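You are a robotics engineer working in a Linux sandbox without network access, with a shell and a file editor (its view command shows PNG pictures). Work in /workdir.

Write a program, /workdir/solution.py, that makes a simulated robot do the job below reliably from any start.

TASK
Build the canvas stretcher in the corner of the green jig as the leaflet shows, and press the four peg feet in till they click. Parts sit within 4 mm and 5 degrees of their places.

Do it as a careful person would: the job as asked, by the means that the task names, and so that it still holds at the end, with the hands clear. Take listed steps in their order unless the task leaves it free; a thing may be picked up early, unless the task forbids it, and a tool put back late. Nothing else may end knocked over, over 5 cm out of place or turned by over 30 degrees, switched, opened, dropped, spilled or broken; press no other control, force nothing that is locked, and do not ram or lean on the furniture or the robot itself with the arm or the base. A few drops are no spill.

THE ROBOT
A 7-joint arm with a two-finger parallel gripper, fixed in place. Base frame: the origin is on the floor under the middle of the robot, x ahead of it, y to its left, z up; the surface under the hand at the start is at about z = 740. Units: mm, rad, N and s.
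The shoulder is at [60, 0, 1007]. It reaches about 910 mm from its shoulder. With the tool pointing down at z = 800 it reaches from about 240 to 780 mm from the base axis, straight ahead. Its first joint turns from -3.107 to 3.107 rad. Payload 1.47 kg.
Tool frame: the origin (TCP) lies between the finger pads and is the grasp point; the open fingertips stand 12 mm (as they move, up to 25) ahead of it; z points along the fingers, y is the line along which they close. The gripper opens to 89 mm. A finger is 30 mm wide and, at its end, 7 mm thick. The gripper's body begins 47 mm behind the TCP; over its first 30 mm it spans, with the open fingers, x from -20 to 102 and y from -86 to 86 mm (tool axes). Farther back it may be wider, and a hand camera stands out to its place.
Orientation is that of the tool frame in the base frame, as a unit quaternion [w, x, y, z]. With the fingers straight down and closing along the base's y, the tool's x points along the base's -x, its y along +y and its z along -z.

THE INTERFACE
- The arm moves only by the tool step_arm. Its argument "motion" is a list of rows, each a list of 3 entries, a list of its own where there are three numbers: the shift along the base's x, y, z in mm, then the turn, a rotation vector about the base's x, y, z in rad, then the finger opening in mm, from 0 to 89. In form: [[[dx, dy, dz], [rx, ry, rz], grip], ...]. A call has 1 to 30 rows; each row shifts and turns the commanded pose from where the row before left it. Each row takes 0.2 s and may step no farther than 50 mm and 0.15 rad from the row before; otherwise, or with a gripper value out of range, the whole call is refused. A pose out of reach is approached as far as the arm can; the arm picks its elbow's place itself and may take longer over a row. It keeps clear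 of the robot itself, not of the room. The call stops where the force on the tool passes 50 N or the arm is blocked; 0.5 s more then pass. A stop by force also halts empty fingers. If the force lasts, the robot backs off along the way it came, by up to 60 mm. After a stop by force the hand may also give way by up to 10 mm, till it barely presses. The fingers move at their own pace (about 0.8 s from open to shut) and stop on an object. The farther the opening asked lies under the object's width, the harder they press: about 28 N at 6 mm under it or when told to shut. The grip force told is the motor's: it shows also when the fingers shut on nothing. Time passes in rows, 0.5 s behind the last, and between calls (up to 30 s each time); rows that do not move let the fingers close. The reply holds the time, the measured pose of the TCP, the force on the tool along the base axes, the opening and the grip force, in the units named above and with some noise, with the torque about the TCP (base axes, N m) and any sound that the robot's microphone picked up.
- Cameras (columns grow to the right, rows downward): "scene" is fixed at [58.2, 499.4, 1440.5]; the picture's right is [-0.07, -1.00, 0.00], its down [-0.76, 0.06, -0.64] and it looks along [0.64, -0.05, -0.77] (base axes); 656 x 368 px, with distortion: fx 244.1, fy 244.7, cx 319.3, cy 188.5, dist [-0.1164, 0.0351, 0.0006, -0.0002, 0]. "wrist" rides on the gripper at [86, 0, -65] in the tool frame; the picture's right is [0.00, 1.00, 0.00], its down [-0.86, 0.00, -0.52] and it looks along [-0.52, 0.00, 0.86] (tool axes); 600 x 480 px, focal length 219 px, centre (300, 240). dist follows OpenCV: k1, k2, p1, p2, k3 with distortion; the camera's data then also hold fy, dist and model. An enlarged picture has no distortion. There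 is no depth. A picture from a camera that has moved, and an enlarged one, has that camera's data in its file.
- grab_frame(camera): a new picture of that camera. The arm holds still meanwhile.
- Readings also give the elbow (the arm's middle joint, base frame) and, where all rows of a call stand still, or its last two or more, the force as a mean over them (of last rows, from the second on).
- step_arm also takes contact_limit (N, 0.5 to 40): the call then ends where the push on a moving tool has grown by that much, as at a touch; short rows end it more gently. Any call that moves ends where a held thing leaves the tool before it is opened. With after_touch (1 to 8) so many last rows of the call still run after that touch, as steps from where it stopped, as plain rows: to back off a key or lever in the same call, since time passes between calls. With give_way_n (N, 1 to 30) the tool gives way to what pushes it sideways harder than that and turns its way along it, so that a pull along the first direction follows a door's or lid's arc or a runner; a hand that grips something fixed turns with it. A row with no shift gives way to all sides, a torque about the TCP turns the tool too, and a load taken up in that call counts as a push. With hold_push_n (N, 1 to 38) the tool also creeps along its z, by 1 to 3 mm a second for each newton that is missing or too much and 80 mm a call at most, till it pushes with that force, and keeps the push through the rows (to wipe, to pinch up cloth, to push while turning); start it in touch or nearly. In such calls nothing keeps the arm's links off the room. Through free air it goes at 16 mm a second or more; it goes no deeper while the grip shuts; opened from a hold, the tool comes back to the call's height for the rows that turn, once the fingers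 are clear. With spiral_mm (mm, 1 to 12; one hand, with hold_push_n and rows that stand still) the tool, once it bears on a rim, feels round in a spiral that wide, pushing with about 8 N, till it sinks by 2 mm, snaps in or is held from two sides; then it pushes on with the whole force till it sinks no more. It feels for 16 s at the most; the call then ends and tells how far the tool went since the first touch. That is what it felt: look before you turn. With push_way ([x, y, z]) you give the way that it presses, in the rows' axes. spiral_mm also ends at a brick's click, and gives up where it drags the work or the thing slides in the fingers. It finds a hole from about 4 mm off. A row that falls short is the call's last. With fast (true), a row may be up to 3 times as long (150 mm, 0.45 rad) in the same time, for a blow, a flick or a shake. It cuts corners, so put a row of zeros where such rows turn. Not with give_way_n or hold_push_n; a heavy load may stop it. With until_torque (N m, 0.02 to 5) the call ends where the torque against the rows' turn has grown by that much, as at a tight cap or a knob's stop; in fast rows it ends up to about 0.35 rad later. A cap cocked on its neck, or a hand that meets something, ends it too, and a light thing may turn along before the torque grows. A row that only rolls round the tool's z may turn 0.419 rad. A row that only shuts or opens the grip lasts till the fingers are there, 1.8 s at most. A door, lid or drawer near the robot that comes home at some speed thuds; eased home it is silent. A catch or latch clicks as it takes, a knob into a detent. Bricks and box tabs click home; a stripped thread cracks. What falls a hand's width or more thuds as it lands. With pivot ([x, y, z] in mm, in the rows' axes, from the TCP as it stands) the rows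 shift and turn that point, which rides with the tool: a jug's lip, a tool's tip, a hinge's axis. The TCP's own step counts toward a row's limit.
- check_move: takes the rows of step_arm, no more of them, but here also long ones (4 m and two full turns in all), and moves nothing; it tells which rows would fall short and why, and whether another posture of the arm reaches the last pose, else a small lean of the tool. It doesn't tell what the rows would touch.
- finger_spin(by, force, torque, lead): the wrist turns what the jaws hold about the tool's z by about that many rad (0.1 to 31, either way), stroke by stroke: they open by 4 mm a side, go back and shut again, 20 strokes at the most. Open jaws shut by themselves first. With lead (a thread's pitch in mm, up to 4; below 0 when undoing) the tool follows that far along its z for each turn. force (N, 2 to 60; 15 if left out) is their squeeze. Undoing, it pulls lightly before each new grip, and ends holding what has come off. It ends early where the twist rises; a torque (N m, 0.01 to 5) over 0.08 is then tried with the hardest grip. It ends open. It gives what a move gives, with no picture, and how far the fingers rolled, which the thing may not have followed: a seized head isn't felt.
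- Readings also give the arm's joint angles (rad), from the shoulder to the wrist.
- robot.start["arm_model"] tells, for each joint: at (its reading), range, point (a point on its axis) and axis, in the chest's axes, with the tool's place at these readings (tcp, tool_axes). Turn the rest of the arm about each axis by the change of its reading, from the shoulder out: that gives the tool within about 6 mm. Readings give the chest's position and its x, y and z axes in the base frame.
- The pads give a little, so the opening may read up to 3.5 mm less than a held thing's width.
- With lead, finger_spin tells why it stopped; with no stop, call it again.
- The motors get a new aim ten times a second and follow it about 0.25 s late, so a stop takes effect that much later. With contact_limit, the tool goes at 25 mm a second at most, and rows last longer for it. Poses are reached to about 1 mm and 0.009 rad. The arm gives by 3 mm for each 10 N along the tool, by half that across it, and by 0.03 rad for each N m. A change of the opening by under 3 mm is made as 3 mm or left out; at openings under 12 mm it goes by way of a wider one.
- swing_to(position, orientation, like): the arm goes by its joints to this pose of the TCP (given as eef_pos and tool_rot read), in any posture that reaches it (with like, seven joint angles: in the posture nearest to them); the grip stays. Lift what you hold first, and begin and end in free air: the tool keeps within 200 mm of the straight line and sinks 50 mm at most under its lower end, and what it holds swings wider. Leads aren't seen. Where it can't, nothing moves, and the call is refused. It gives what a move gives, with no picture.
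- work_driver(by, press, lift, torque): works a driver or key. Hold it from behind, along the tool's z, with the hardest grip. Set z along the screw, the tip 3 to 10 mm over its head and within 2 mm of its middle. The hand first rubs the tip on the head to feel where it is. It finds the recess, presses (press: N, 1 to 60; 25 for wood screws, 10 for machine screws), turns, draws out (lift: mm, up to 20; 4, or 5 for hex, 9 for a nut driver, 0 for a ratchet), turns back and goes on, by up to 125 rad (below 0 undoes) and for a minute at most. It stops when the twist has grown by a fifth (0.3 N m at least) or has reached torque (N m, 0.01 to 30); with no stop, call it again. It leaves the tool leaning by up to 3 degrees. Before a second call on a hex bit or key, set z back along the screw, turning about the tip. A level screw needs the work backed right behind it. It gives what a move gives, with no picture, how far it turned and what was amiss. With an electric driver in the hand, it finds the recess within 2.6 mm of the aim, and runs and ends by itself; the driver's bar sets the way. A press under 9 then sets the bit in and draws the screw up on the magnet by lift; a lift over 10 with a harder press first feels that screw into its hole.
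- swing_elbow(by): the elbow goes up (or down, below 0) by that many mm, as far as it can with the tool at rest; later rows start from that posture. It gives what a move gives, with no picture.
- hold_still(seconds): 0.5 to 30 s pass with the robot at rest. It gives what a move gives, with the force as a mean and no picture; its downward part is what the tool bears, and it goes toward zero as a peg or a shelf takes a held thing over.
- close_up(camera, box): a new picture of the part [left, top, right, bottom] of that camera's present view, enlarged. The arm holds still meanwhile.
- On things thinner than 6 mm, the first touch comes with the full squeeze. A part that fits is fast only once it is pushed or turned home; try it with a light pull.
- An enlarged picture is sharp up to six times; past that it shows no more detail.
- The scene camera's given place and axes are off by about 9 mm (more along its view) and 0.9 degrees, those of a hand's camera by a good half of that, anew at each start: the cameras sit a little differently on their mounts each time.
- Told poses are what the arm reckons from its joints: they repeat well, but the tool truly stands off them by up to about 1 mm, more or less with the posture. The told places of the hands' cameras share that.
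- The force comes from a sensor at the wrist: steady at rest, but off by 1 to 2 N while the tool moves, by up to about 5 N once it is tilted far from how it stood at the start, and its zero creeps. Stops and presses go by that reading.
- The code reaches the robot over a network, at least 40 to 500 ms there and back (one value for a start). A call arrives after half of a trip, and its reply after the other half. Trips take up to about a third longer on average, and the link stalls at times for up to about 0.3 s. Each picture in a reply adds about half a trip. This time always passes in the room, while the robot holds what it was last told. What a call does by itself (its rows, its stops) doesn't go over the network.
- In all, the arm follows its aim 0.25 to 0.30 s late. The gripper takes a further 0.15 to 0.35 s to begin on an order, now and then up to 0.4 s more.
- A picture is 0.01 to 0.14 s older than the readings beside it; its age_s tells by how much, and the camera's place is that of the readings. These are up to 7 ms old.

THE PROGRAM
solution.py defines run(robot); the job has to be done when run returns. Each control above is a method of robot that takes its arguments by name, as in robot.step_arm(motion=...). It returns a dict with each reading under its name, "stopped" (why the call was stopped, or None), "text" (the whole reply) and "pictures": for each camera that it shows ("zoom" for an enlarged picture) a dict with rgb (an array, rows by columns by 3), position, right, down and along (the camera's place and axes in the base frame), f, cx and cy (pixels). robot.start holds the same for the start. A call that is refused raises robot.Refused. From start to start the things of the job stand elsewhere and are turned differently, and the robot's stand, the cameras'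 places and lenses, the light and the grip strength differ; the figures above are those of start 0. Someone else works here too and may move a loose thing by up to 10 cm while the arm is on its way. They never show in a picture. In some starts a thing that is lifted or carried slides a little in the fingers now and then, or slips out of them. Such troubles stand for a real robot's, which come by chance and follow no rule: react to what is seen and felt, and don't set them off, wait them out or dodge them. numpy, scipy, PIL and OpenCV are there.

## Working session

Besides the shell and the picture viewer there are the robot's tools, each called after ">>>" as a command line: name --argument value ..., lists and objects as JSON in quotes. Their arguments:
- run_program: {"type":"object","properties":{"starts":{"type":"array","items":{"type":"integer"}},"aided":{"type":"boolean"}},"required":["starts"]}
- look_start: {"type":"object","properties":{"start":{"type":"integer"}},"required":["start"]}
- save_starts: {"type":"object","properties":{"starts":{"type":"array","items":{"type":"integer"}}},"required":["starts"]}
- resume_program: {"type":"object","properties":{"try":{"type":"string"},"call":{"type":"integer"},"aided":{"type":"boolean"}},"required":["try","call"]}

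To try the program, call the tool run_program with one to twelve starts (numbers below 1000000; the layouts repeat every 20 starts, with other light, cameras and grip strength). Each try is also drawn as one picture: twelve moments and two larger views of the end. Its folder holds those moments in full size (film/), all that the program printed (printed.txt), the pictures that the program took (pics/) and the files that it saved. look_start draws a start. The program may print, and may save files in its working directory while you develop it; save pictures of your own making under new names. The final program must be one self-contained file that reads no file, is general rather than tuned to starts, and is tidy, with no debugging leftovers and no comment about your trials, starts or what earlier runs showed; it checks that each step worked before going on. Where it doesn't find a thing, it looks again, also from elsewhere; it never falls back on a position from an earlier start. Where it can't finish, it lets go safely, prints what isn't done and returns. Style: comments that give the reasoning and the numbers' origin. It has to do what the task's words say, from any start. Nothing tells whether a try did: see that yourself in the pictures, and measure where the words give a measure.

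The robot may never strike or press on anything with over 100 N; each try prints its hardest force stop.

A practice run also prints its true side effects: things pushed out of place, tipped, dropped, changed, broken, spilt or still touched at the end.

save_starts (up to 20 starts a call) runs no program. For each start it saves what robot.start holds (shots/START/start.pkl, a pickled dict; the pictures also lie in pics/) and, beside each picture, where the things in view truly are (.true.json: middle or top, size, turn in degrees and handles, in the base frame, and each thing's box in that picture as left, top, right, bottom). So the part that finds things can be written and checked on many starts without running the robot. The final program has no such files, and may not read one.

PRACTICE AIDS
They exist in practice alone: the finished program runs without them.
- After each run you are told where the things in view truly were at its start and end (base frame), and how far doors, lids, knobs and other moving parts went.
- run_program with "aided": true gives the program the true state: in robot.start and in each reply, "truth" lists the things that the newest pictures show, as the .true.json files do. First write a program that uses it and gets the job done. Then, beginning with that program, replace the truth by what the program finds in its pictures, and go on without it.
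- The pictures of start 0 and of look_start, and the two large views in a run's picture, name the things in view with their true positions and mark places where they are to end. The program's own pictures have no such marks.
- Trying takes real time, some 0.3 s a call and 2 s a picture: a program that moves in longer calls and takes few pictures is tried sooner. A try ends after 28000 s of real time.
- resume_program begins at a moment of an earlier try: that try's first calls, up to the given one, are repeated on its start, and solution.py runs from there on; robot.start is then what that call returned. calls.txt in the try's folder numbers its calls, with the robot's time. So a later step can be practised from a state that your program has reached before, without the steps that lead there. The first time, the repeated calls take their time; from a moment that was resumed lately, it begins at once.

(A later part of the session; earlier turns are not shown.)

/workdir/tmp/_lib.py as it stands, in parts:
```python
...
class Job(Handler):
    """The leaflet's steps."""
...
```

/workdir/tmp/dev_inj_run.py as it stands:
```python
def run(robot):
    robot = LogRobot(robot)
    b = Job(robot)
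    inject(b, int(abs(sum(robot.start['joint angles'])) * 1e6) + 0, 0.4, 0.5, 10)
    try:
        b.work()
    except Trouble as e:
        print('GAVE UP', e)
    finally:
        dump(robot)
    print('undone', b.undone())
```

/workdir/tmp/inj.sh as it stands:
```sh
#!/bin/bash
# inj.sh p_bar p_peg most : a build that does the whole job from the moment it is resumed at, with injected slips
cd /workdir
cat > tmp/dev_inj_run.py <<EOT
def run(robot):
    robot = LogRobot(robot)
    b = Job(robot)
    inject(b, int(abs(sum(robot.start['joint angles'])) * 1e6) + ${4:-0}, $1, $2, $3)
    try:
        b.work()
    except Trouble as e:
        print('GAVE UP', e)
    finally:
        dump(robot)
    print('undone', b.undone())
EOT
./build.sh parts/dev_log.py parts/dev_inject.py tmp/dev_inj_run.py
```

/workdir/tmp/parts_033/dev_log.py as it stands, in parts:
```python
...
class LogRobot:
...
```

```bash
cd /workdir && cat parts/2_arm.py && python3 - <<'E'
import re
s=open('tmp/inj.sh').read()
s=s.replace("""    robot = LogRobot(robot)
    b = Job(robot)""","""    robot = LogRobot(robot)
    print(sorted(robot.start))
    robot.start = dict(robot.start)
    robot.start['pictures'] = {'scene': robot.grab_frame(camera='scene')['pictures']['scene'], 'wrist': robot.grab_frame(camera='wrist')['pictures']['wrist']}
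    b = Job(robot)""")
open('tmp/inj.sh','w').write(s)
E
head -5 runs/033_start50/calls.txt; cat runs/034*/printed.txt | head -20; tmp/inj.sh 0.3 0.3 5
```

```text
# ---------------------------------------------------------------------------------------------
# The hand and the arm
# ---------------------------------------------------------------------------------------------

OPEN = 89.0
PAD_HALF_WIDTH, PAD_THICKNESS = 15.0, 7.0
# The wrist camera in the tool frame (columns: right, down, along) and its picture, as specified.
CAMERA = Pose([86, 0, -65], np.array([[0, 1, 0], [-0.856, 0, -0.517], [-0.517, 0, 0.856]]).T)
PICTURE_SIZE, FOCAL_LENGTH = np.array([600, 480]), 219.0
# The hand's outline in the tool frame, measured in side views of it: the body in two steps,
# the box on its back, then the camera's stalk and the camera.
HAND_BODY = [(-23, 29, -52, 52, -90, -47), (-38, 38, -52, 52, -185, -90), (-58, -30, -18, 18, -121, -82)]
HAND_CAMERA = [(30, 90, -7, 7, -128, -85), (73, 111, -15, 15, -102, -66)]


def tip(opening):
    """How far the fingertips stand ahead of the TCP: they swing on links. Measured by touch."""
    return float(np.interp(opening, [0, 22, 34, 44, 60, 89], [24.6, 25.4, 25.0, 24.0, 21.3, 12.5]))


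def fingertip_spans(opening):
    """The two pads and the narrower plates behind them, which end 10 mm short of the tips."""
    half, end = opening / 2, tip(opening)
    return [span for side in (-1, 1) for span in (
        (-PAD_HALF_WIDTH, PAD_HALF_WIDTH, side * half, side * (half + PAD_THICKNESS), end - 40, end),
        (-10, 10, side * half, side * (half + 13.5), end - 48, end - 10))]


def link_spans(opening):
    """The links that carry the fingers; they bulge outward towards the body."""
    half, end = opening / 2, tip(opening)
    return [span for side in (-1, 1) for span in (
        (-15, 15, side * min(half, 14), side * (half + 32), end - 75, end - 43),
        (-9, 9, side * 30, side * min(half + 53, 88), end - 100, end - 56))]


def hand_boxes(pose, opening):
    return boxes(pose, fingertip_spans(opening) + link_spans(opening) + HAND_BODY + HAND_CAMERA)


def aimed(heading, lean=0.0):
    """A tool orientation: the camera looks along the heading, and the fingers lean that way."""
    return rot(heading * Z) @ rot(-lean * Y) @ np.diag([-1.0, 1.0, -1.0])


def heading_of(pose):
    return bearing(np.cross(pose.y, Z))


class Arm:
    """The robot's controls, with a model of its joints to choose postures by."""

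    def __init__(self, robot):
        self.robot = robot
        model, chest = robot.start["arm_model"], np.array(robot.start["chest position"])
        self.model_angles, self.ranges = np.array(model["at"]), np.array(model["range"])
        self.points, self.axes = np.array(model["point"]) + chest, unit(np.array(model["axis"]))
        self.model_tool = Pose(np.array(model["tcp"]) + chest, np.array(model["tool_axes"]).T)
        self.shoulder = self.points[0]
        self.reply = robot.start
        # Rows add to the commanded pose, which is not told, so it is kept track of here.
        self.aim, self.opening = self.pose, OPEN

    @property
    def pose(self):
        w, x, y, z = self.reply["tool_rot"]
        return Pose(self.reply["eef_pos"], Rotation.from_quat([x, y, z, w]).as_matrix())

    @property
    def angles(self):
        return np.array(self.reply["joint angles"])

    @property
    def width(self):
        return self.reply["width"]

    @property
    def force(self):
        return np.array(self.reply["wrist_force"])

    def outward(self, point):
        """The level direction from the shoulder to a point."""
        return unit((point - self.shoulder) * [1, 1, 0])

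    def forward(self, angles):
        """The tool's pose, and a point and the axis of each joint, at these joint angles."""
        R, shift = np.eye(3), np.zeros(3)
        points, axes = np.empty((7, 3)), np.empty((7, 3))
        for i, turn in enumerate(angles - self.model_angles):
            points[i], axes[i] = R @ self.points[i] + shift, R @ self.axes[i]
            R = R @ rot(turn * self.axes[i])
            shift = points[i] - R @ self.points[i]
        return Pose(shift, R) @ self.model_tool, points, axes

    def solve(self, goal, seed):
        """Joint angles for a pose by damped Newton steps. Joint 3, the elbow's swing, stays put."""
        angles, free = np.array(seed, float), [0, 1, 3, 4, 5, 6]
        for _ in range(40):
            tool, points, axes = self.forward(angles)
            # 300 mm, about a link's length, count as much as a radian.
            error = np.r_[(goal.p - tool.p) / 300, turn_between(tool.R, goal.R)]
            if np.abs(error).max() < 2e-3:
                return wrap(angles)
            jacobian = np.vstack([np.cross(axes, tool.p - points).T / 300, axes.T])[:, free]
            step = jacobian.T @ np.linalg.solve(jacobian @ jacobian.T + 2e-3 * np.eye(6), error)
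            angles[free] += step * min(1.0, 0.5 / np.abs(step).max())
        return None

    def spare(self, angles):
        """How far each joint is from its stops; below 0 where there is no posture.

        By the arm model the elbow is straight at 0.4 rad of joint 4, and the wrist at 0 of joint 6.
        These count as stops: there is no telling which way the arm would come out of them.
        """
        if angles is None:
            return np.full(7, -1.0)
        spare = np.minimum(angles - self.ranges[:, 0], self.ranges[:, 1] - angles)
        spare[[3, 5]] = np.minimum(spare[[3, 5]], [angles[3] - 0.4, abs(angles[5])])
        return spare

    def strain(self, angles):
        """How awkward a posture is; infinite where it leaves no room for the small moves."""
        spare = self.spare(angles)
        if spare.min() < 0.15:
            return np.inf
        # Nearness to the stops counts most; then a swung elbow, a rolled forearm and a wrist bent back.
        cramped = np.maximum(np.array([0.6, 0.6, 0.6, 0.6, 0.6, 0.45, 0.6]) - spare, 0).sum()
        return float(2 * cramped + abs(angles[2]) + 0.15 * abs(angles[4]) + 0.3 * (angles[5] < 0))

    def postures(self, goal):
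        """The postures that reach a pose, the easiest first; the elbow swings out only where that may help."""
        azimuth, found = bearing(self.outward(goal.p)), []
        for swing, (roll, bend) in itertools.product((0.0, -0.7, 0.7), ((0, 1.0), (-1.5, 1.2), (1.5, 1.2), (0, -0.8))):
            if all(self.strain(angles) > abs(swing) + 0.2 for angles in found) or not swing:
                angles = self.solve(goal, [azimuth, 0.3, swing, 1.8, roll, bend, 0.0])
                if np.isfinite(self.strain(angles)) and all(length(angles - other) > 0.1 for other in found):
                    found.append(angles)
        return sorted(found, key=self.strain)

    def track(self, path, angles, least):
        """The postures along a path, or None where a joint would have to jump or come nearer than that to a stop."""
        postures = []
        for pose in path:
            before, angles = angles, self.solve(pose, angles)
            if self.spare(angles).min() < least or np.abs(angles - before).max() > 0.6:
                return None
            postures.append(angles)
        return postures

    def link_boxes(self, angles):
        """The wrist and the forearm as boxes: their housings are about 90 mm thick."""
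        tool, points, _ = self.forward(angles)
        chain = [tool([0, 0, -185]), tool([0, 0, -250]), points[5], points[3]]
        return joined(boxes(along_axis(a, b - a), [(-back, length(b - a) + 40, -45, 45, -45, 45)])
                      for a, b, back in zip(chain, chain[1:], (0, 40, 40)))

    def _rows(self, path, opening):
        return [[(b.p - a.p).tolist(), turn_between(a.R, b.R).tolist(), float(opening)]
                for a, b in zip([self.aim] + path, path)]

    def line(self, goal, step=40.0, start=None):
        """Poses along the straight way to a goal, within a row's limits of 50 mm and 0.15 rad."""
        start = start or self.aim
        count = int(np.ceil(max(length(goal.p - start.p) / step, length(turn_between(start.R, goal.R)) / 0.13, 1)))
        return [start.towards(goal, (i + 1) / count) for i in range(count)]

    def can_follow(self, path):
        """Asks the robot whether it could follow a path; it takes 30 rows, but long ones."""
        keep = np.unique(np.linspace(0, len(path) - 1, 30).round().astype(int))
        reply = self.robot.check_move(motion=self._rows([path[i] for i in keep], self.opening))
        return "would fall short" not in reply

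    def follow(self, path, touch=None):
        """Follows a path. Returns True if it ended early at a touch of that many newtons."""
        limit = {} if touch is None else {"contact_limit": float(touch)}
        for first in range(0, len(path), 30):
            part, start = path[first:first + 30], self.aim
            self.reply = self.robot.step_arm(motion=self._rows(part, self.opening), **limit)
            stopped = self.reply["stopped"] or self.reply.get("out of reach, approached as far as the arm can")
            if not stopped:
                self.aim = part[-1]
            elif "as much as was asked" in stopped:
                # The commanded pose is then on the rows' line, level with where the tool got to.
                way = part[-1].p - start.p
                self.aim = start.towards(part[-1], (self.pose.p - start.p) @ way / max(way @ way, 1e-9))
                return True
            else:
                self.aim = self.pose
                raise Trouble(stopped)
        return False

    def move(self, goal, step=40.0, touch=None):
        return self.follow(self.line(goal, step), touch)

    def shift(self, by, step=40.0, touch=None):
        return self.move(self.aim.moved(by), step, touch)

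    def true_up(self, *ways):
        """Takes up the tool's error, except along these ways, so that the next move makes it good.

        The arm answers only once its aim is 1 mm off, so an error cannot be nudged out on the spot.
        """
        self.aim = self.pose.moved(sum(((self.aim.p - self.pose.p) @ way) * way for way in ways))

    def arrive(self, goal, way, run=3.0):
        """Comes to a goal along a way, true across it to about 0.3 mm."""
        far, near = goal.moved(-2 * run * way), goal.moved(-run * way)
        self.follow(self.line(far, 15) + self.line(near, 1, far))
        self.true_up(way)
        self.move(goal, step=1)

    def swing(self, goal, posture, splits=2):
        """Goes by the joints. A swing that the robot refuses is tried again in halves."""
        x, y, z, w = Rotation.from_matrix(goal.R).as_quat().tolist()
        try:
            self.reply = self.robot.swing_to(position=goal.p.tolist(), orientation=[w, x, y, z], like=posture.tolist())
        except self.robot.Refused as refusal:
            if not splits:
                raise NoWay(str(refusal)) from None
            halfway = (self.angles + posture) / 2
            self.swing(self.forward(halfway)[0], halfway, splits - 1)
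            self.swing(goal, posture, splits - 1)
            return
        self.aim = self.pose
        if self.reply["stopped"]:
            raise Trouble(self.reply["stopped"])

    def grip(self, opening):
        """Opens or shuts the fingers and returns the width that they come to."""
        if abs(opening - self.opening) > 0.5:
            self.opening = opening
            self.follow([self.aim])
        return self.width


1 0.8 s step_arm
2 5.0 s swing_to
3 5.1 s grab_frame
4 8.0 s swing_to
5 8.8 s step_arm
Traceback (most recent call last):
  File "solution.py", line 2249, in run
    b.work()
    ~~~~~~^^
  File "solution.py", line 1820, in work
    self.set_up()
    ~~~~~~~~~~~^^
  File "solution.py", line 2181, in g
    try: r = f(self, *a, **k)
             ~^^^^^^^^^^^^^^^
  File "solution.py", line 1282, in set_up
    self.jig, first_shot = self.find_jig([Shot(pictures["scene"]), self._shot(pictures["wrist"])])
                                               ~~~~~~~~^^^^^^^^^
KeyError: 'scene'
```

>>> resume_program --try "033_start50" --call 1

```text
start 50: the program ran to its end; ended at 1262 s after 837 calls; force stops 0; side effects: none; picture: runs/035_start50/film.png
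truly, at the start (base frame, mm): long bar middle [199.0, 647.0, 755.0], turned -133.0 degrees; long bar middle [295.0, 563.0, 755.0], turned -133.0 degrees; cross brace middle [232.0, 588.0, 755.0], turned -133.0 degrees; short bar middle [617.0, 244.0, 755.0], turned -135.0 degrees; short bar middle [659.0, 192.0, 755.0], turned -135.0 degrees; peg foot middle [566.0, 56.0, 749.0], turned 57.0 degrees; peg foot middle [752.0, 89.0, 749.0], turned -23.0 degrees; peg foot middle [778.0, 177.0, 754.0], turned -24.0 degrees; peg foot middle [810.0, 263.0, 749.0], turned -67.0 degrees; short bar board middle [661.0, 194.0, 749.0], turned -45.0 degrees
truly, at the end (base frame, mm): long bar middle [408.0, 355.0, 769.0], turned 135.0 degrees; long bar middle [528.0, 476.0, 769.0], turned -45.0 degrees; cross brace middle [468.0, 416.0, 769.0], turned -135.0 degrees; short bar middle [390.0, 494.0, 769.0], turned -135.0 degrees; short bar middle [547.0, 337.0, 769.0], turned -135.0 degrees; peg foot middle [450.0, 554.0, 785.0], turned -2.0 degrees; peg foot middle [486.0, 278.0, 785.0], turned -19.0 degrees; peg foot middle [330.0, 433.0, 785.0], turned -179.0 degrees; peg foot middle [606.0, 398.0, 785.0], turned 91.0 degrees; corner jig middle [456.0, 400.0, 754.0], turned -45.0 degrees; long bar board middle [246.0, 603.0, 743.0], turned -43.0 degrees; short bar board middle [661.0, 194.0, 749.0], turned -45.0 degrees; stretcher leaflet middle [593.0, 694.0, 873.0], turned -51.0 degrees
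truly, parts that move: brown carton back bottom flap turns from 90 (shut) to 0 (open) degrees: 0 at the start, 0 to 0 on the way, 0 at the end; brown carton right bottom flap turns from 90 (shut) to 0 (open) degrees: -0 at the start, -0 to -0 on the way, -0 at the end; brown carton back wall turns from 90 (shut) to 0 (open) degrees: 178 at the start, 178 to 178 on the way, 178 at the end
['arm_model', 'chest axes', 'chest position', 'eef_pos', 'elbow', 'grip_force', 'joint angles', "joints allow a turn about the tool's z of", 'mean force', 'pictures', 'stopped', 'text', 'time', 'tool_rot', 'width', 'wrist_force', 'wrist_torque']
Looking again: injected slip.
Looking again: injected slip.
Looking again: injected slip.
Looking again: injected slip.
Looking again: injected slip.
undone []
```

```bash
cd /workdir && grep -n "DROPPED\|TROUBLE\|survey\|put_aside\|set_up" runs/035_start50/log.txt | cut -c1-330; ls runs | tail -30
```

```text
35:## set_up [457.1 398.  759.6] -45.11 mount [-0.8  3.3  1.3 -0.6  0.2  0.3] 
48:## survey peg f[433.7, -7.6, -11.1]/-158 peg f[352.4, 151.6, -9.9]/156 peg f[319.7, -160.0, -11.1]/-79 peg f[389.1, 67.6, -7.7]/143 short[289.7, -2.9, -5.1]/90 short[223.8, 4.1, -5.6]/90 long [-228.4, 1.8, -3.9]/92 long [-356.5, -7.3, -4.4]/92 cross[-291.6, -24.7, -4.3]/92 (18s)
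416:## DROPPED peg foot at [203. -88.  57.]
417:## TROUBLE in carry injected slip
433:## survey peg f[432.7, -7.3, -10.1]/-158 peg f[351.7, 151.5, -9.5]/157 peg f[198.3, -171.5, -9.3]/72 peg f[388.5, 67.5, -7.2]/140 
502:## put_aside peg foot
543:## DROPPED peg foot at [ 13. -36.  57.]
544:## TROUBLE in carry injected slip
560:## survey peg f[433.5, -7.5, -10.4]/-158 peg f[389.3, 67.2, -6.3]/142 peg f[39.5, -31.0, 10.2]/65 
572:## put_aside peg foot
611:## DROPPED peg foot at [-61.   0.  45.]
612:## TROUBLE in carry injected slip
628:## survey peg f[433.6, -7.4, -10.3]/-158 peg f[-46.0, 14.7, 9.3]/96 peg f[389.7, 67.1, -7.3]/143 
690:## put_aside peg foot
776:## put_aside peg foot
789:## DROPPED peg foot at [348. -13.  26.]
790:## TROUBLE in carry injected slip
807:## survey peg f[200.3, 6.3, -5.0]/-103 
833:## DROPPED peg foot at [193.   1.  57.]
834:## TROUBLE in carry injected slip
850:## survey peg f[175.0, -110.4, -8.3]/-99 (9s)
862:## put_aside peg foot
027_start36
028_start36
029_start36
030_start37
030_start38
030_start39
030_start40
030_start41
030_start56
031_start38
032_start42
032_start43
032_start44
032_start45
032_start46
032_start47
033_start48
033_start49
033_start50
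033_start51
033_start52
033_start53
033_start54
033_start55
033_start57
033_start58
033_start59
033_start60
034_start50
035_start50
```

View /workdir/runs/035_start50/film.png

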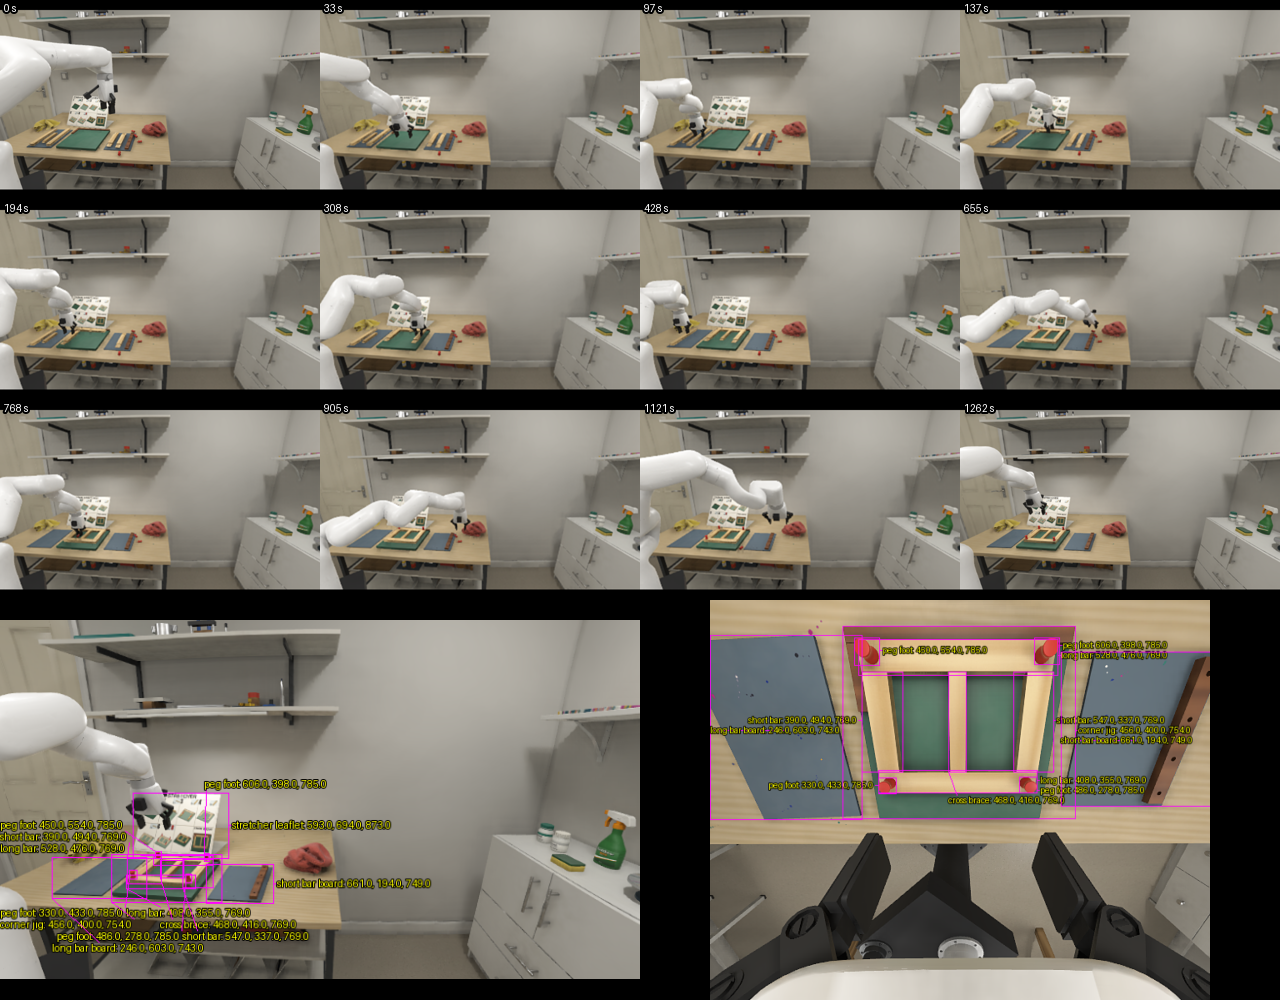

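```bash
cd /workdir && sed -i '/print(sorted(robot.start))/d' tmp/inj.sh && tmp/inj.sh 0.6 0.0 6
```

```text
(no output)
```

>>> resume_program --try "033_start53" --call 1

```text
start 53: the program ran to its end; ended at 1444 s after 902 calls; force stops 0; side effects: none; picture: runs/036_start53/film.png
truly, at the start (base frame, mm): long bar middle [39.0, 679.0, 753.0], turned -56.0 degrees; long bar middle [231.0, 555.0, 755.0], turned 45.0 degrees; cross brace middle [122.0, 526.0, 755.0], turned 48.0 degrees; short bar middle [547.0, 244.0, 755.0], turned -135.0 degrees; short bar middle [588.0, 192.0, 755.0], turned -135.0 degrees; peg foot middle [669.0, 80.0, 749.0], turned 62.0 degrees; peg foot middle [513.0, 69.0, 749.0], turned -48.0 degrees; peg foot middle [744.0, 274.0, 749.0], turned 110.0 degrees; peg foot middle [785.0, 204.0, 749.0], turned 169.0 degrees; corner jig middle [385.0, 400.0, 754.0], turned -45.0 degrees; long bar board middle [167.0, 596.0, 743.0], turned -44.0 degrees
truly, at the end (base frame, mm): long bar middle [39.0, 679.0, 753.0], turned -56.0 degrees; long bar middle [457.0, 475.0, 769.0], turned -45.0 degrees; cross brace middle [122.0, 526.0, 755.0], turned 48.0 degrees; short bar middle [320.0, 493.0, 769.0], turned -135.0 degrees; short bar middle [495.0, 261.0, 749.0], turned -137.0 degrees; peg foot middle [669.0, 80.0, 749.0], turned 62.0 degrees; peg foot middle [513.0, 69.0, 749.0], turned -48.0 degrees; peg foot middle [744.0, 274.0, 749.0], turned 110.0 degrees; peg foot middle [785.0, 204.0, 749.0], turned 169.0 degrees; short bar board middle [591.0, 194.0, 749.0], turned -45.0 degrees; red painting t-shirt middle [873.0, 126.0, 775.0], its own corners (two of the hem, then the upper outer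 ends) [[848.0, 66.0, 741.0], [851.0, 135.0, 741.0], [956.0, 193.0, 741.0], [918.0, 115.0, 741.0]], the middle of its top edge [900.0, 121.0, 817.0], 17% lying open; corner jig middle [385.0, 400.0, 754.0], turned -45.0 degrees
Looking again: injected slip.
Looking again: injected slip.
Looking again: there is no way to take a short bar.
Looking again: there is no way to take a short bar.
Looking again: there is no way to take a short bar.
Looking again: there is no way to take a short bar.
Looking again: there is no way to take a short bar.
Looking again: there is no way to take a short bar.
Looking again: there is no way to take a short bar.
Looking again: there is no way to take a short bar.
Looking again: there is no way to take a short bar.
Looking again: there is no way to take a short bar.
Looking again: there is no way to take a short bar.
Looking again: there is no way to take a short bar.
Looking again: there is no way to take a short bar.
Looking again: there is no way to take a short bar.
Looking again: there is no way to take a short bar.
Looking again: there is no way to take a short bar.
Looking again: there is no way to take a short bar.
Looking again: there is no way to take a short bar.
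Looking again: there is no way to take a short bar.
Looking again: there is no way to take a short bar.
Looking again: there is no way to take a short bar.
Looking again: there is no way to take a short bar.
Looking again: there is no way to take a short bar.
Looking again: there is no way to take a short bar.
Looking again: there is no way to take a short bar.
Looking again: there is no way to take a short bar.
Looking again: there is no way to take a short bar.
Looking again: there is no way to take a short bar.
GAVE UP there is no way to take a short bar
undone ['right short bar', 'cross brace', 'second long bar', 'far left peg', 'far right peg', 'near left peg', 'near right peg']
```

>>> resume_program --try "033_start58" --call 1

```text
start 58: the program ran to its end; ended at 2209 s after 1267 calls; force stops 0; side effects: st foot1 on the floor; picture: runs/037_start58/film.png
truly, at the start (base frame, mm): long bar middle [135.0, 650.0, 755.0], turned -135.0 degrees; long bar middle [228.0, 562.0, 755.0], turned -135.0 degrees; cross brace middle [166.0, 590.0, 755.0], turned -135.0 degrees; short bar middle [547.0, 244.0, 755.0], turned -135.0 degrees; short bar middle [588.0, 192.0, 755.0], turned -135.0 degrees; peg foot middle [486.0, 92.0, 749.0], turned -35.0 degrees; peg foot middle [652.0, 57.0, 749.0], turned 27.0 degrees; peg foot middle [685.0, 320.0, 749.0], turned 28.0 degrees; peg foot middle [691.0, 126.0, 749.0], turned -58.0 degrees; corner jig middle [385.0, 400.0, 754.0], turned -45.0 degrees; short bar board middle [590.0, 194.0, 749.0], turned -45.0 degrees; stretcher leaflet middle [549.0, 660.0, 873.0], turned -40.0 degrees
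truly, at the end (base frame, mm): long bar middle [337.0, 357.0, 769.0], turned 135.0 degrees; long bar middle [457.0, 476.0, 769.0], turned -45.0 degrees; cross brace middle [397.0, 417.0, 769.0], turned 45.0 degrees; short bar middle [319.0, 495.0, 769.0], turned -135.0 degrees; short bar middle [475.0, 339.0, 769.0], turned -135.0 degrees; peg foot middle [534.0, 399.0, 785.0], turned -68.0 degrees; peg foot middle [379.0, 554.0, 785.0], turned 156.0 degrees; peg foot middle [259.0, 435.0, 785.0], turned -26.0 degrees; corner jig middle [386.0, 400.0, 754.0], turned -45.0 degrees; short bar board middle [590.0, 195.0, 749.0], turned -45.0 degrees; long bar board middle [180.0, 605.0, 743.0], turned -45.0 degrees; stretcher leaflet middle [549.0, 660.0, 873.0], turned -40.0 degrees
Looking again: injected slip.
Looking again: injected slip.
Looking again: injected slip.
Looking again: injected slip.
Looking again: injected slip.
Looking again: injected slip.
Looking again: stopped in row 10: the held thing left the tool; the commanded pose is now the measured one.
Looking again: stopped in row 17: the held thing left the tool; the commanded pose is now the measured one.
Looking again: the peg has slid too far back between the pads.
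Looking again: stopped in row 15: the held thing left the tool; the commanded pose is now the measured one.
Looking again: no peg foot is to be seen.
Looking again: no peg foot is to be seen.
Looking again: no peg foot is to be seen.
Looking again: no peg foot is to be seen.
Looking again: no peg foot is to be seen.
Looking again: no peg foot is to be seen.
Looking again: no peg foot is to be seen.
Looking again: no peg foot is to be seen.
Looking again: no peg foot is to be seen.
Looking again: no peg foot is to be seen.
Looking again: no peg foot is to be seen.
Looking again: no peg foot is to be seen.
Looking again: no peg foot is to be seen.
Looking again: no peg foot is to be seen.
Looking again: no peg foot is to be seen.
Looking again: no peg foot is to be seen.
Looking again: no peg foot is to be seen.
Looking again: no peg foot is to be seen.
Looking again: no peg foot is to be seen.
Looking again: no peg foot is to be seen.
GAVE UP no peg foot is to be seen
undone ['near right peg']
```

```bash
cd /workdir && grep -n "DROPPED\|TROUBLE\|survey\|put_aside\|set_up\|inspect" runs/036_start53/log.txt | cut -c1-400 | head -40; echo; grep -n "DROPPED\|TROUBLE\|survey\|put_aside\|set_up\|pick_up\|plant\|_aim_peg\|_feel_in" runs/037_start58/log.txt | cut -c1-300 | head -75
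```

```text
34:## set_up [386.4 398.9 760.2] -45.06 mount [-2.3  3.9  2.6  0.4  0.1 -0.9] 
47:## survey peg f[337.9, 167.8, -10.7]/-25 peg f[329.8, -143.3, -11.4]/177 peg f[424.5, -20.0, -10.1]/-73 peg f[424.1, 139.9, -9.9]/124 short[290.1, -2.5, -4.8]/90 short[224.3, 4.1, -5.1]/90 long [-219.7, 0.3, -5.5]/90 long [-443.3, -47.4, -7.0]/169 cross[-276.3, -96.3, -5.4]/93 (19s)
60:## inspect long [-219.4, 0.1, -5.2]/-90 
72:## DROPPED long bar at [-123.   36.   26.]
73:## TROUBLE in carry injected slip
89:## survey peg f[424.9, -19.9, -10.9]/-73 peg f[337.9, 167.9, -11.0]/-25 peg f[330.1, -143.1, -11.1]/178 peg f[423.9, 139.8, -8.7]/122 short[290.1, -2.8, -5.4]/90 short[224.1, 4.2, -5.3]/90 long [-443.1, -47.7, -6.8]/169 cross[-276.0, -96.7, -5.7]/93 long [-119.1, 27.2, 13.6]/47 (15s)
106:## inspect long [-119.3, 26.7, 13.8]/-133 
158:## inspect short[224.6, 4.2, -5.4]/90 
225:## inspect short[290.4, -2.4, -5.3]/90 
235:## DROPPED short bar at [155. -20.  26.]
236:## TROUBLE in carry injected slip
252:## survey peg f[424.8, -20.3, -9.6]/-73 peg f[338.4, 167.2, -10.8]/-26 peg f[330.5, -143.3, -10.4]/178 peg f[424.1, 138.7, -9.5]/122 short[176.7, -20.9, -10.3]/88 long [-443.0, -47.9, -7.6]/169 cross[-275.7, -97.1, -6.4]/93 (13s)
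263:## inspect short[175.5, -20.7, -10.6]/88 
264:## put_aside short bar
265:## TROUBLE in bring there is no way to take a short bar
279:## survey peg f[424.3, -20.7, -9.2]/-73 peg f[338.0, 167.2, -11.0]/-25 peg f[329.6, -143.4, -10.4]/177 peg f[423.9, 138.8, -9.9]/123 short[176.0, -20.9, -10.4]/88 long [-443.4, -47.4, -7.2]/169 cross[-276.4, -96.3, -5.6]/93 (13s)
290:## inspect short[175.9, -20.6, -10.7]/88 
291:## put_aside short bar
292:## TROUBLE in bring there is no way to take a short bar
306:## survey peg f[425.3, -20.0, -12.1]/-73 peg f[338.2, 168.5, -12.0]/-25 peg f[330.0, -143.0, -10.7]/179 peg f[424.2, 140.0, -9.4]/122 short[175.4, -20.5, -11.9]/88 long [-442.8, -47.6, -7.1]/169 cross[-275.6, -96.6, -6.1]/93 (15s)
317:## inspect short[175.8, -20.8, -10.9]/88 
318:## put_aside short bar
319:## TROUBLE in bring there is no way to take a short bar
333:## survey peg f[424.6, -20.6, -10.1]/-73 peg f[338.3, 167.1, -10.9]/-26 peg f[329.9, -143.4, -10.5]/178 peg f[425.1, 139.4, -9.6]/126 short[176.1, -20.9, -10.7]/88 long [-442.9, -47.2, -7.4]/169 cross[-275.7, -96.3, -6.1]/93 (13s)
344:## inspect short[176.0, -20.8, -10.7]/88 
345:## put_aside short bar
346:## TROUBLE in bring there is no way to take a short bar
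360:## survey peg f[338.0, 167.3, -10.7]/-25 peg f[329.5, -143.3, -10.3]/176 peg f[424.4, -20.2, -10.3]/-73 peg f[423.8, 139.0, -10.0]/123 short[175.6, -20.8, -10.8]/88 long [-442.3, -47.4, -7.0]/169 cross[-275.4, -96.8, -7.2]/93 (14s)
371:## inspect short[175.8, -20.7, -10.9]/88 
372:## put_aside short bar
373:## TROUBLE in bring there is no way to take a short bar
387:## survey peg f[424.4, -20.1, -11.0]/-73 peg f[337.7, 168.0, -11.3]/-25 peg f[329.5, -142.9, -10.0]/180 peg f[423.6, 139.6, -8.9]/121 short[175.3, -20.6, -10.9]/88 long [-442.9, -47.3, -7.0]/169 cross[-275.8, -96.3, -5.7]/93 (14s)
398:## inspect short[175.4, -20.4, -10.8]/88 
399:## put_aside short bar
400:## TROUBLE in bring there is no way to take a short bar
414:## survey peg f[424.3, -20.1, -9.7]/-73 peg f[338.0, 167.3, -10.6]/-26 peg f[329.7, -142.7, -9.8]/178 peg f[424.9, 139.8, -9.5]/126 short[176.0, -20.4, -10.3]/88 cross[-276.1, -96.1, -4.1]/93 long [-443.4, -47.1, -7.2]/169 (13s)
425:## inspect short[175.5, -20.8, -10.9]/88 
426:## put_aside short bar
427:## TROUBLE in bring there is no way to take a short bar
441:## survey peg f[337.6, 166.8, -10.6]/-26 peg f[424.0, -20.7, -9.4]/-72 peg f[329.4, -143.6, -10.5]/177 peg f[424.3, 139.0, -8.9]/127 short[175.8, -21.1, -10.1]/88 long [-442.9, -47.5, -6.7]/169 cross[-276.1, -96.5, -5.5]/93 (13s)

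34:## set_up [384.7 400.4 759.9] -45.00 mount [ 3.5  0.7 -6.9 -0.9  0.2  0.8] 
47:## survey peg f[295.3, -144.7, -9.7]/-170 peg f[269.7, 162.2, -11.7]/-105 peg f[432.8, -48.4, -10.6]/-107 peg f[408.7, 18.2, -11.2]/78 short[290.0, -2.7, -4.5]/90 short[224.2, 4.2, -5.5]/90 long [-226.2, 3.7, -4.9]/90 long [-354.1, -0.4, -4.3]/90 cross[-289.8, -20.2, -4.2]/90 (21s)
61:## pick_up long [-226.1, 3.9, -5.7]/90 w34/58 cost 0.0 hold [ 0.  0. 20.] lean 0
115:## pick_up short[224.3, 4.3, -5.2]/90 w34/58 cost 0.0 hold [ 0.  0. 20.] lean 0
199:## pick_up short[290.2, -2.0, -4.9]/90 w34/58 cost 0.0 hold [ 0.  0. 20.] lean 0
209:## DROPPED short bar at [ 88. -27.  26.]
210:## TROUBLE in carry injected slip
226:## survey peg f[297.9, -146.2, -13.3]/-171 peg f[269.7, 161.8, -10.8]/-106 peg f[432.4, -48.3, -10.2]/-108 peg f[408.3, 18.5, -10.5]/78 short[60.2, -30.8, 9.3]/87 long [-353.9, -0.3, -4.4]/90 cross[-289.9, -20.2, -4.2]/90 (20s)
238:## pick_up short[60.1, -30.6, 9.0]/87 w34/58 cost 0.0 hold [ 0.  0. 20.] lean 0
306:## pick_up cross[-290.0, -20.0, -5.1]/90 w24/48 cost 0.0 hold [ 0.  0. 20.] lean 0
318:## DROPPED cross brace at [-22.  -3.  39.]
319:## TROUBLE in carry injected slip
335:## survey peg f[300.9, -146.0, -15.8]/-171 peg f[269.7, 162.0, -11.2]/-106 peg f[408.3, 17.8, -10.9]/78 peg f[432.4, -49.0, -10.5]/-109 long [-354.1, -0.3, -4.6]/90 cross[-35.5, -3.5, 9.3]/109 (16s)
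347:## pick_up cross[-35.4, -3.0, 9.3]/109 w24/48 cost 0.0 hold [ 0.  0. 20.] lean 0
358:## DROPPED cross brace at [-20.  -3.  26.]
359:## TROUBLE in carry injected slip
375:## survey peg f[295.6, -144.9, -9.8]/-171 peg f[269.6, 162.5, -11.9]/-106 peg f[408.7, 18.3, -11.9]/78 peg f[432.8, -48.6, -11.3]/-109 cross[-26.9, -3.2, 9.6]/103 long [-354.0, -0.4, -3.8]/90 (19s)
387:## pick_up cross[-26.8, -3.0, 8.8]/103 w24/48 cost 0.0 hold [ 0.  0. 20.] lean 0
398:## DROPPED cross brace at [-11.  -2.  26.]
399:## TROUBLE in carry injected slip
415:## survey peg f[296.9, -146.0, -12.5]/-171 peg f[247.0, 153.2, 12.4]/-69 peg f[269.9, 161.4, -10.6]/-106 peg f[408.4, 18.2, -10.1]/79 long [-353.7, -0.6, -4.8]/90 cross[-27.3, -2.5, 9.7]/100 (16s)
427:## pick_up cross[-27.3, -2.4, 9.1]/100 w24/48 cost 0.0 hold [ 0.  0. 20.] lean 0
437:## DROPPED cross brace at [-4. -2. 26.]
438:## TROUBLE in carry injected slip
454:## survey peg f[298.0, -146.0, -13.0]/-171 peg f[269.7, 162.0, -11.4]/-106 peg f[408.3, 17.9, -10.9]/78 peg f[432.5, -49.0, -10.5]/-109 long [-354.3, -0.3, -4.3]/90 cross[-9.7, -1.1, 9.4]/93 (17s)
466:## pick_up cross[-9.5, -0.9, 9.3]/93 w24/48 cost 0.0 hold [ 0.  0. 20.] lean 0
477:## DROPPED cross brace at [-4. -2. 26.]
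478:## TROUBLE in carry injected slip
494:## survey peg f[295.6, -145.1, -10.1]/-171 peg f[269.8, 162.4, -11.7]/-105 peg f[408.7, 17.9, -11.2]/78 peg f[432.8, -48.9, -11.0]/-110 cross[-11.7, -1.7, 9.5]/92 long [-353.8, -0.6, -4.1]/90 (16s)
506:## pick_up cross[-11.4, -1.5, 9.3]/92 w24/48 cost 0.0 hold [ 0.  0. 20.] lean 0
575:## pick_up long [-353.4, -0.0, -5.1]/90 w34/58 cost 0.0 hold [ 0.  0. 20.] lean 0
586:## TROUBLE in carry stopped in row 10: the held thing left the tool; the commanded pose is now the measured one
602:## survey peg f[271.5, 161.8, -11.7]/-108 peg f[297.2, -146.3, -12.4]/-172 peg f[408.6, 18.7, -10.2]/78 peg f[432.7, -48.5, -10.5]/-108 long [-297.6, -18.4, -4.6]/76 (11s)
616:## pick_up long [-297.8, -17.7, -4.9]/76 w34/58 cost 0.0 hold [ 0.  0. 20.] lean 0
662:## plant far left peg
669:## put_aside peg foot
670:## pick_up peg f[269.3, 161.8, -11.2]/-106 w19/41 cost 0.0 hold [ 0.  0. 18.] lean 0
692:## plant far left peg
698:## pick_up peg f[275.3, 63.4, -4.9]/180 w19/41 cost 0.0 hold [-6.  0. 21.] lean 24
712:## _aim_peg in hand [ 2.5 -1.  19.4] [-0.92 -0.01  0.39] hole off [0.  0.1 0. ] 
719:## _feel_in True [-0.2 -0.  -5.4] n637 pads 0.4 
747:## plant far right peg
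754:## pick_up peg f[294.5, -145.3, -10.6]/-170 w19/33 cost 0.4 hold [-6.  0. 21.] lean 23
771:## _aim_peg in hand [ 2.6 -0.6 23.1] [-0.91 -0.01  0.42] hole off [-0.  -0.3  0. ] 
787:## _feel_in True [-1.   0.9 -7.3] n696 pads 0.1 
817:## plant near left peg
823:## pick_up peg f[408.2, 18.5, -10.3]/78 w19/27 cost 0.7 hold [-6.  0. 21.] lean 23
836:## TROUBLE in carry stopped in row 17: the held thing left the tool; the commanded pose is now the measured one
852:## survey peg f[253.4, -71.1, -3.8]/-83 peg f[432.0, -47.6, -11.2]/-108 
858:## plant near left peg
864:## pick_up peg f[253.8, -71.6, -4.3]/-82 w19/41 cost 0.0 hold [-6.  0. 21.] lean 24
878:## _aim_peg in hand [ 3.4 -0.3 16.2] [-0.9  -0.    0.44] hole off [0.3 0.2 0. ] 
879:## TROUBLE in _feel_in the peg has slid too far back between the pads
897:## survey peg f[-82.3, -65.7, 28.8]/180 peg f[431.7, -48.5, -10.5]/-109 
903:## plant near left peg
909:## pick_up peg f[-81.9, -65.8, 27.0]/180 w19/41 cost 0.0 hold [-6.  0. 21.] lean 23
923:## _aim_peg in hand [ 3.7 -0.5 18.4] [-0.91  0.01  0.41] hole off [0.8 1.1 0. ] 
930:## _feel_in True [ 0.4  0.  -4.1] n830 pads 0.4 
956:## plant near right peg
962:## pick_up peg f[432.7, -48.4, -10.1]/-108 w19/41 cost 0.0 hold [-6.  0. 21.] lean 24
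976:## TROUBLE in carry stopped in row 15: the held thing left the tool; the commanded pose is now the measured one
992:## survey  
998:## plant near right peg
999:## TROUBLE in plant no peg foot is to be seen
1013:## survey  
1019:## plant near right peg
1020:## TROUBLE in plant no peg foot is to be seen
1034:## survey  
1040:## plant near right peg
1041:## TROUBLE in plant no peg foot is to be seen
1055:## survey  
1061:## plant near right peg
1062:## TROUBLE in plant no peg foot is to be seen
1076:## survey  (8s)
1082:## plant near right peg
```

```bash
cd /workdir && sed -n 956,992p runs/037_start58/log.txt | cut -c1-260; ls runs/037_start58 | grep -v state_; ls runs/037_start58/film
```

```text
## plant near right peg
853 1511s step_arm n11 d[ 237.4 -300.3 -162.1] w0.17 g89  -> [578.6, 161.0, 824.2] F [-0.9, 0.0, 0.1] w 88.8 q [0.642,0.361,-0.276,2.093,-0.405,0.567,1.403]  
854 close_up {'camera': 'wrist', 'box': [272, 43, 407, 151]}
856 1514s step_arm n4 d[  49.8 -116.5   11.5] w0.17 g89  -> [628.7, 44.2, 836.2] F [-0.6, -0.1, -0.4] w 88.8 q [0.286,0.419,-0.187,1.932,-0.084,0.675,0.867]  
857 close_up {'camera': 'wrist', 'box': [211, 197, 312, 278]}
## inspect peg f[432.7, -48.4, -10.1]/-108 
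## pick_up peg f[432.7, -48.4, -10.1]/-108 w19/41 cost 0.0 hold [-6.  0. 21.] lean 24
858 1519s step_arm n1 d[0. 0. 0.] w0.00 g41  -> [629.1, 43.9, 836.4] F [-0.5, -0.2, -0.1] w 41.2 q [0.284,0.419,-0.187,1.932,-0.084,0.675,0.867]  
859 1520s step_arm n1 d[ 0.   0.  14.5] w0.00 g41  -> [629.8, 44.5, 850.3] F [-1.1, -0.1, -0.1] w 41.2 q [0.288,0.396,-0.188,1.920,-0.087,0.710,0.864]  
860 1522s swing_to  -> [662.8, 63.2, 848.8] F [-0.4, 0.0, -0.6] w 41.2 q [0.154,1.033,0.003,0.784,-0.126,1.721,-0.302]  
861 1524s step_arm n1 d[ -0.5   0.  -33.1] w0.00 g41  -> [660.9, 63.0, 815.5] F [-0.8, 0.1, -0.4] w 41.2 q [0.152,1.037,0.005,0.873,-0.126,1.628,-0.290]  
862 close_up {'camera': 'wrist', 'box': [244, 181, 344, 261]}
863 1526s step_arm n4 d[  0.2   0.5 -10. ] w0.01 g41  -> [662.8, 63.6, 807.2] F [-0.6, -0.1, -0.5] w 41.2 q [0.154,1.047,0.005,0.876,-0.129,1.609,-0.295]  
864 1528s step_arm n4 d[-0.3  0.1 -3. ] w0.00 g41  -> [661.1, 63.7, 803.9] F [-0.5, 0.1, -0.1] w 41.2 q [0.154,1.040,0.005,0.897,-0.129,1.595,-0.293]  
865 1530s step_arm n10 d[  0.   0. -28.] w0.00 g41 {'contact_limit': 4.0} -> [661.6, 63.7, 776.0] F [-0.4, 0.0, -0.5] w 41.2 q [0.154,1.075,0.005,0.915,-0.129,1.543,-0.286]  
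866 1532s step_arm n1 d[0. 0. 0.] w0.00 g27  -> [661.6, 63.7, 776.1] F [-0.7, -0.1, -0.4] w 27.2 q [0.154,1.075,0.005,0.915,-0.129,1.543,-0.286]  
867 1535s step_arm n12 d[ 0.  0. -7.] w0.00 g27 {'contact_limit': 2.5} -> [661.8, 63.5, 769.0] F [-0.9, -0.1, 0.1] w 27.2 q [0.154,1.087,0.005,0.913,-0.129,1.532,-0.286]  
868 1537s step_arm n1 d[0. 0. 0.] w0.00 g0  -> [662.2, 64.1, 769.2] F [-0.9, 0.9, 2.3] w 18.5 q [0.154,1.087,0.007,0.913,-0.129,1.531,-0.286]  
## carry 
870 1541s step_arm n30 d[-227.   193.6   56.9] w2.25 g0  -> [572.5, 130.6, 837.8] F [-0.6, -0.1, 0.3] w 0.0 q [-0.021,0.319,0.251,2.065,0.033,0.686,-0.909] {'stopped in row 15': 'the held thing left the tool; the commanded pose is now the measured one'} stoppe
## TROUBLE in carry stopped in row 15: the held thing left the tool; the commanded pose is now the measured one
871 1542s step_arm n1 d[0. 0. 0.] w0.00 g0  -> [572.7, 130.9, 837.9] F [-0.7, 0.1, -0.1] w 0.0 q [-0.019,0.321,0.251,2.063,0.033,0.688,-0.909]  
872 1544s step_arm n3 d[ 0.  0. 45.] w0.00 g0  -> [572.0, 130.5, 883.0] F [-0.7, 0.7, -0.1] w 0.0 q [-0.030,0.243,0.260,2.025,0.052,0.803,-0.915] {'heard': 'thud, thud'} 
873 1546s step_arm n1 d[0. 0. 0.] w0.00 g89  -> [572.0, 130.4, 882.7] F [-0.7, 0.6, -0.3] w 88.8 q [-0.030,0.243,0.260,2.025,0.052,0.803,-0.915]  
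874 1550s swing_to  -> [537.1, 253.7, 979.6] F [-0.4, 0.1, -0.3] w 88.8 q [0.613,0.119,0.066,1.962,-0.658,1.004,1.646]  
875 close_up {'camera': 'wrist', 'box': [97, 3, 529, 349]}
877 1552s step_arm n5 d[  91.6 -143.1   21.4] w0.38 g89  -> [628.8, 111.3, 1000.9] F [-0.7, 0.2, 0.0] w 88.8 q [0.293,0.262,-0.059,1.649,-0.133,1.119,0.906]  
878 close_up {'camera': 'wrist', 'box': [68, 0, 504, 349]}
879 1555s swing_to  -> [427.1, 434.2, 1000.7] F [-0.8, -0.1, 0.1] w 88.8 q [0.923,0.351,0.017,1.491,-0.182,1.342,1.813]  
880 close_up {'camera': 'wrist', 'box': [128, 4, 539, 334]}
882 1558s step_arm n4 d[-110.6   63.7  -21.5] w0.45 g89  -> [317.9, 496.6, 980.6] F [-0.1, 0.0, -0.2] w 88.8 q [1.267,0.646,0.010,1.126,-0.412,1.759,2.342]  
883 close_up {'camera': 'wrist', 'box': [60, 4, 523, 375]}
885 1561s step_arm n6 d[-153.2  138.6   21.7] w0.47 g89  -> [164.8, 635.5, 1001.1] F [-0.6, 0.3, 0.1] w 88.8 q [1.401,0.846,0.155,0.693,-0.251,1.717,2.279]  
886 close_up {'camera': 'wrist', 'box': [116, 39, 492, 340]}
887 1564s swing_to  -> [2.3, 675.3, 989.9] F [-0.9, 0.3, 0.4] w 88.8 q [1.756,0.653,0.010,1.121,-0.351,1.267,1.316]  
888 close_up {'camera': 'wrist', 'box': [130, 0, 554, 339]}
## survey  
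calls.txt
film
film.png
log.txt
pics
printed.txt
shots.pkl
solution.py
00_0s.png
01_45s.png
02_114s.png
03_205s.png
04_317s.png
05_510s.png
06_758s.png
07_933s.png
08_1152s.png
09_1491s.png
10_1841s.png
11_2209s.png
```

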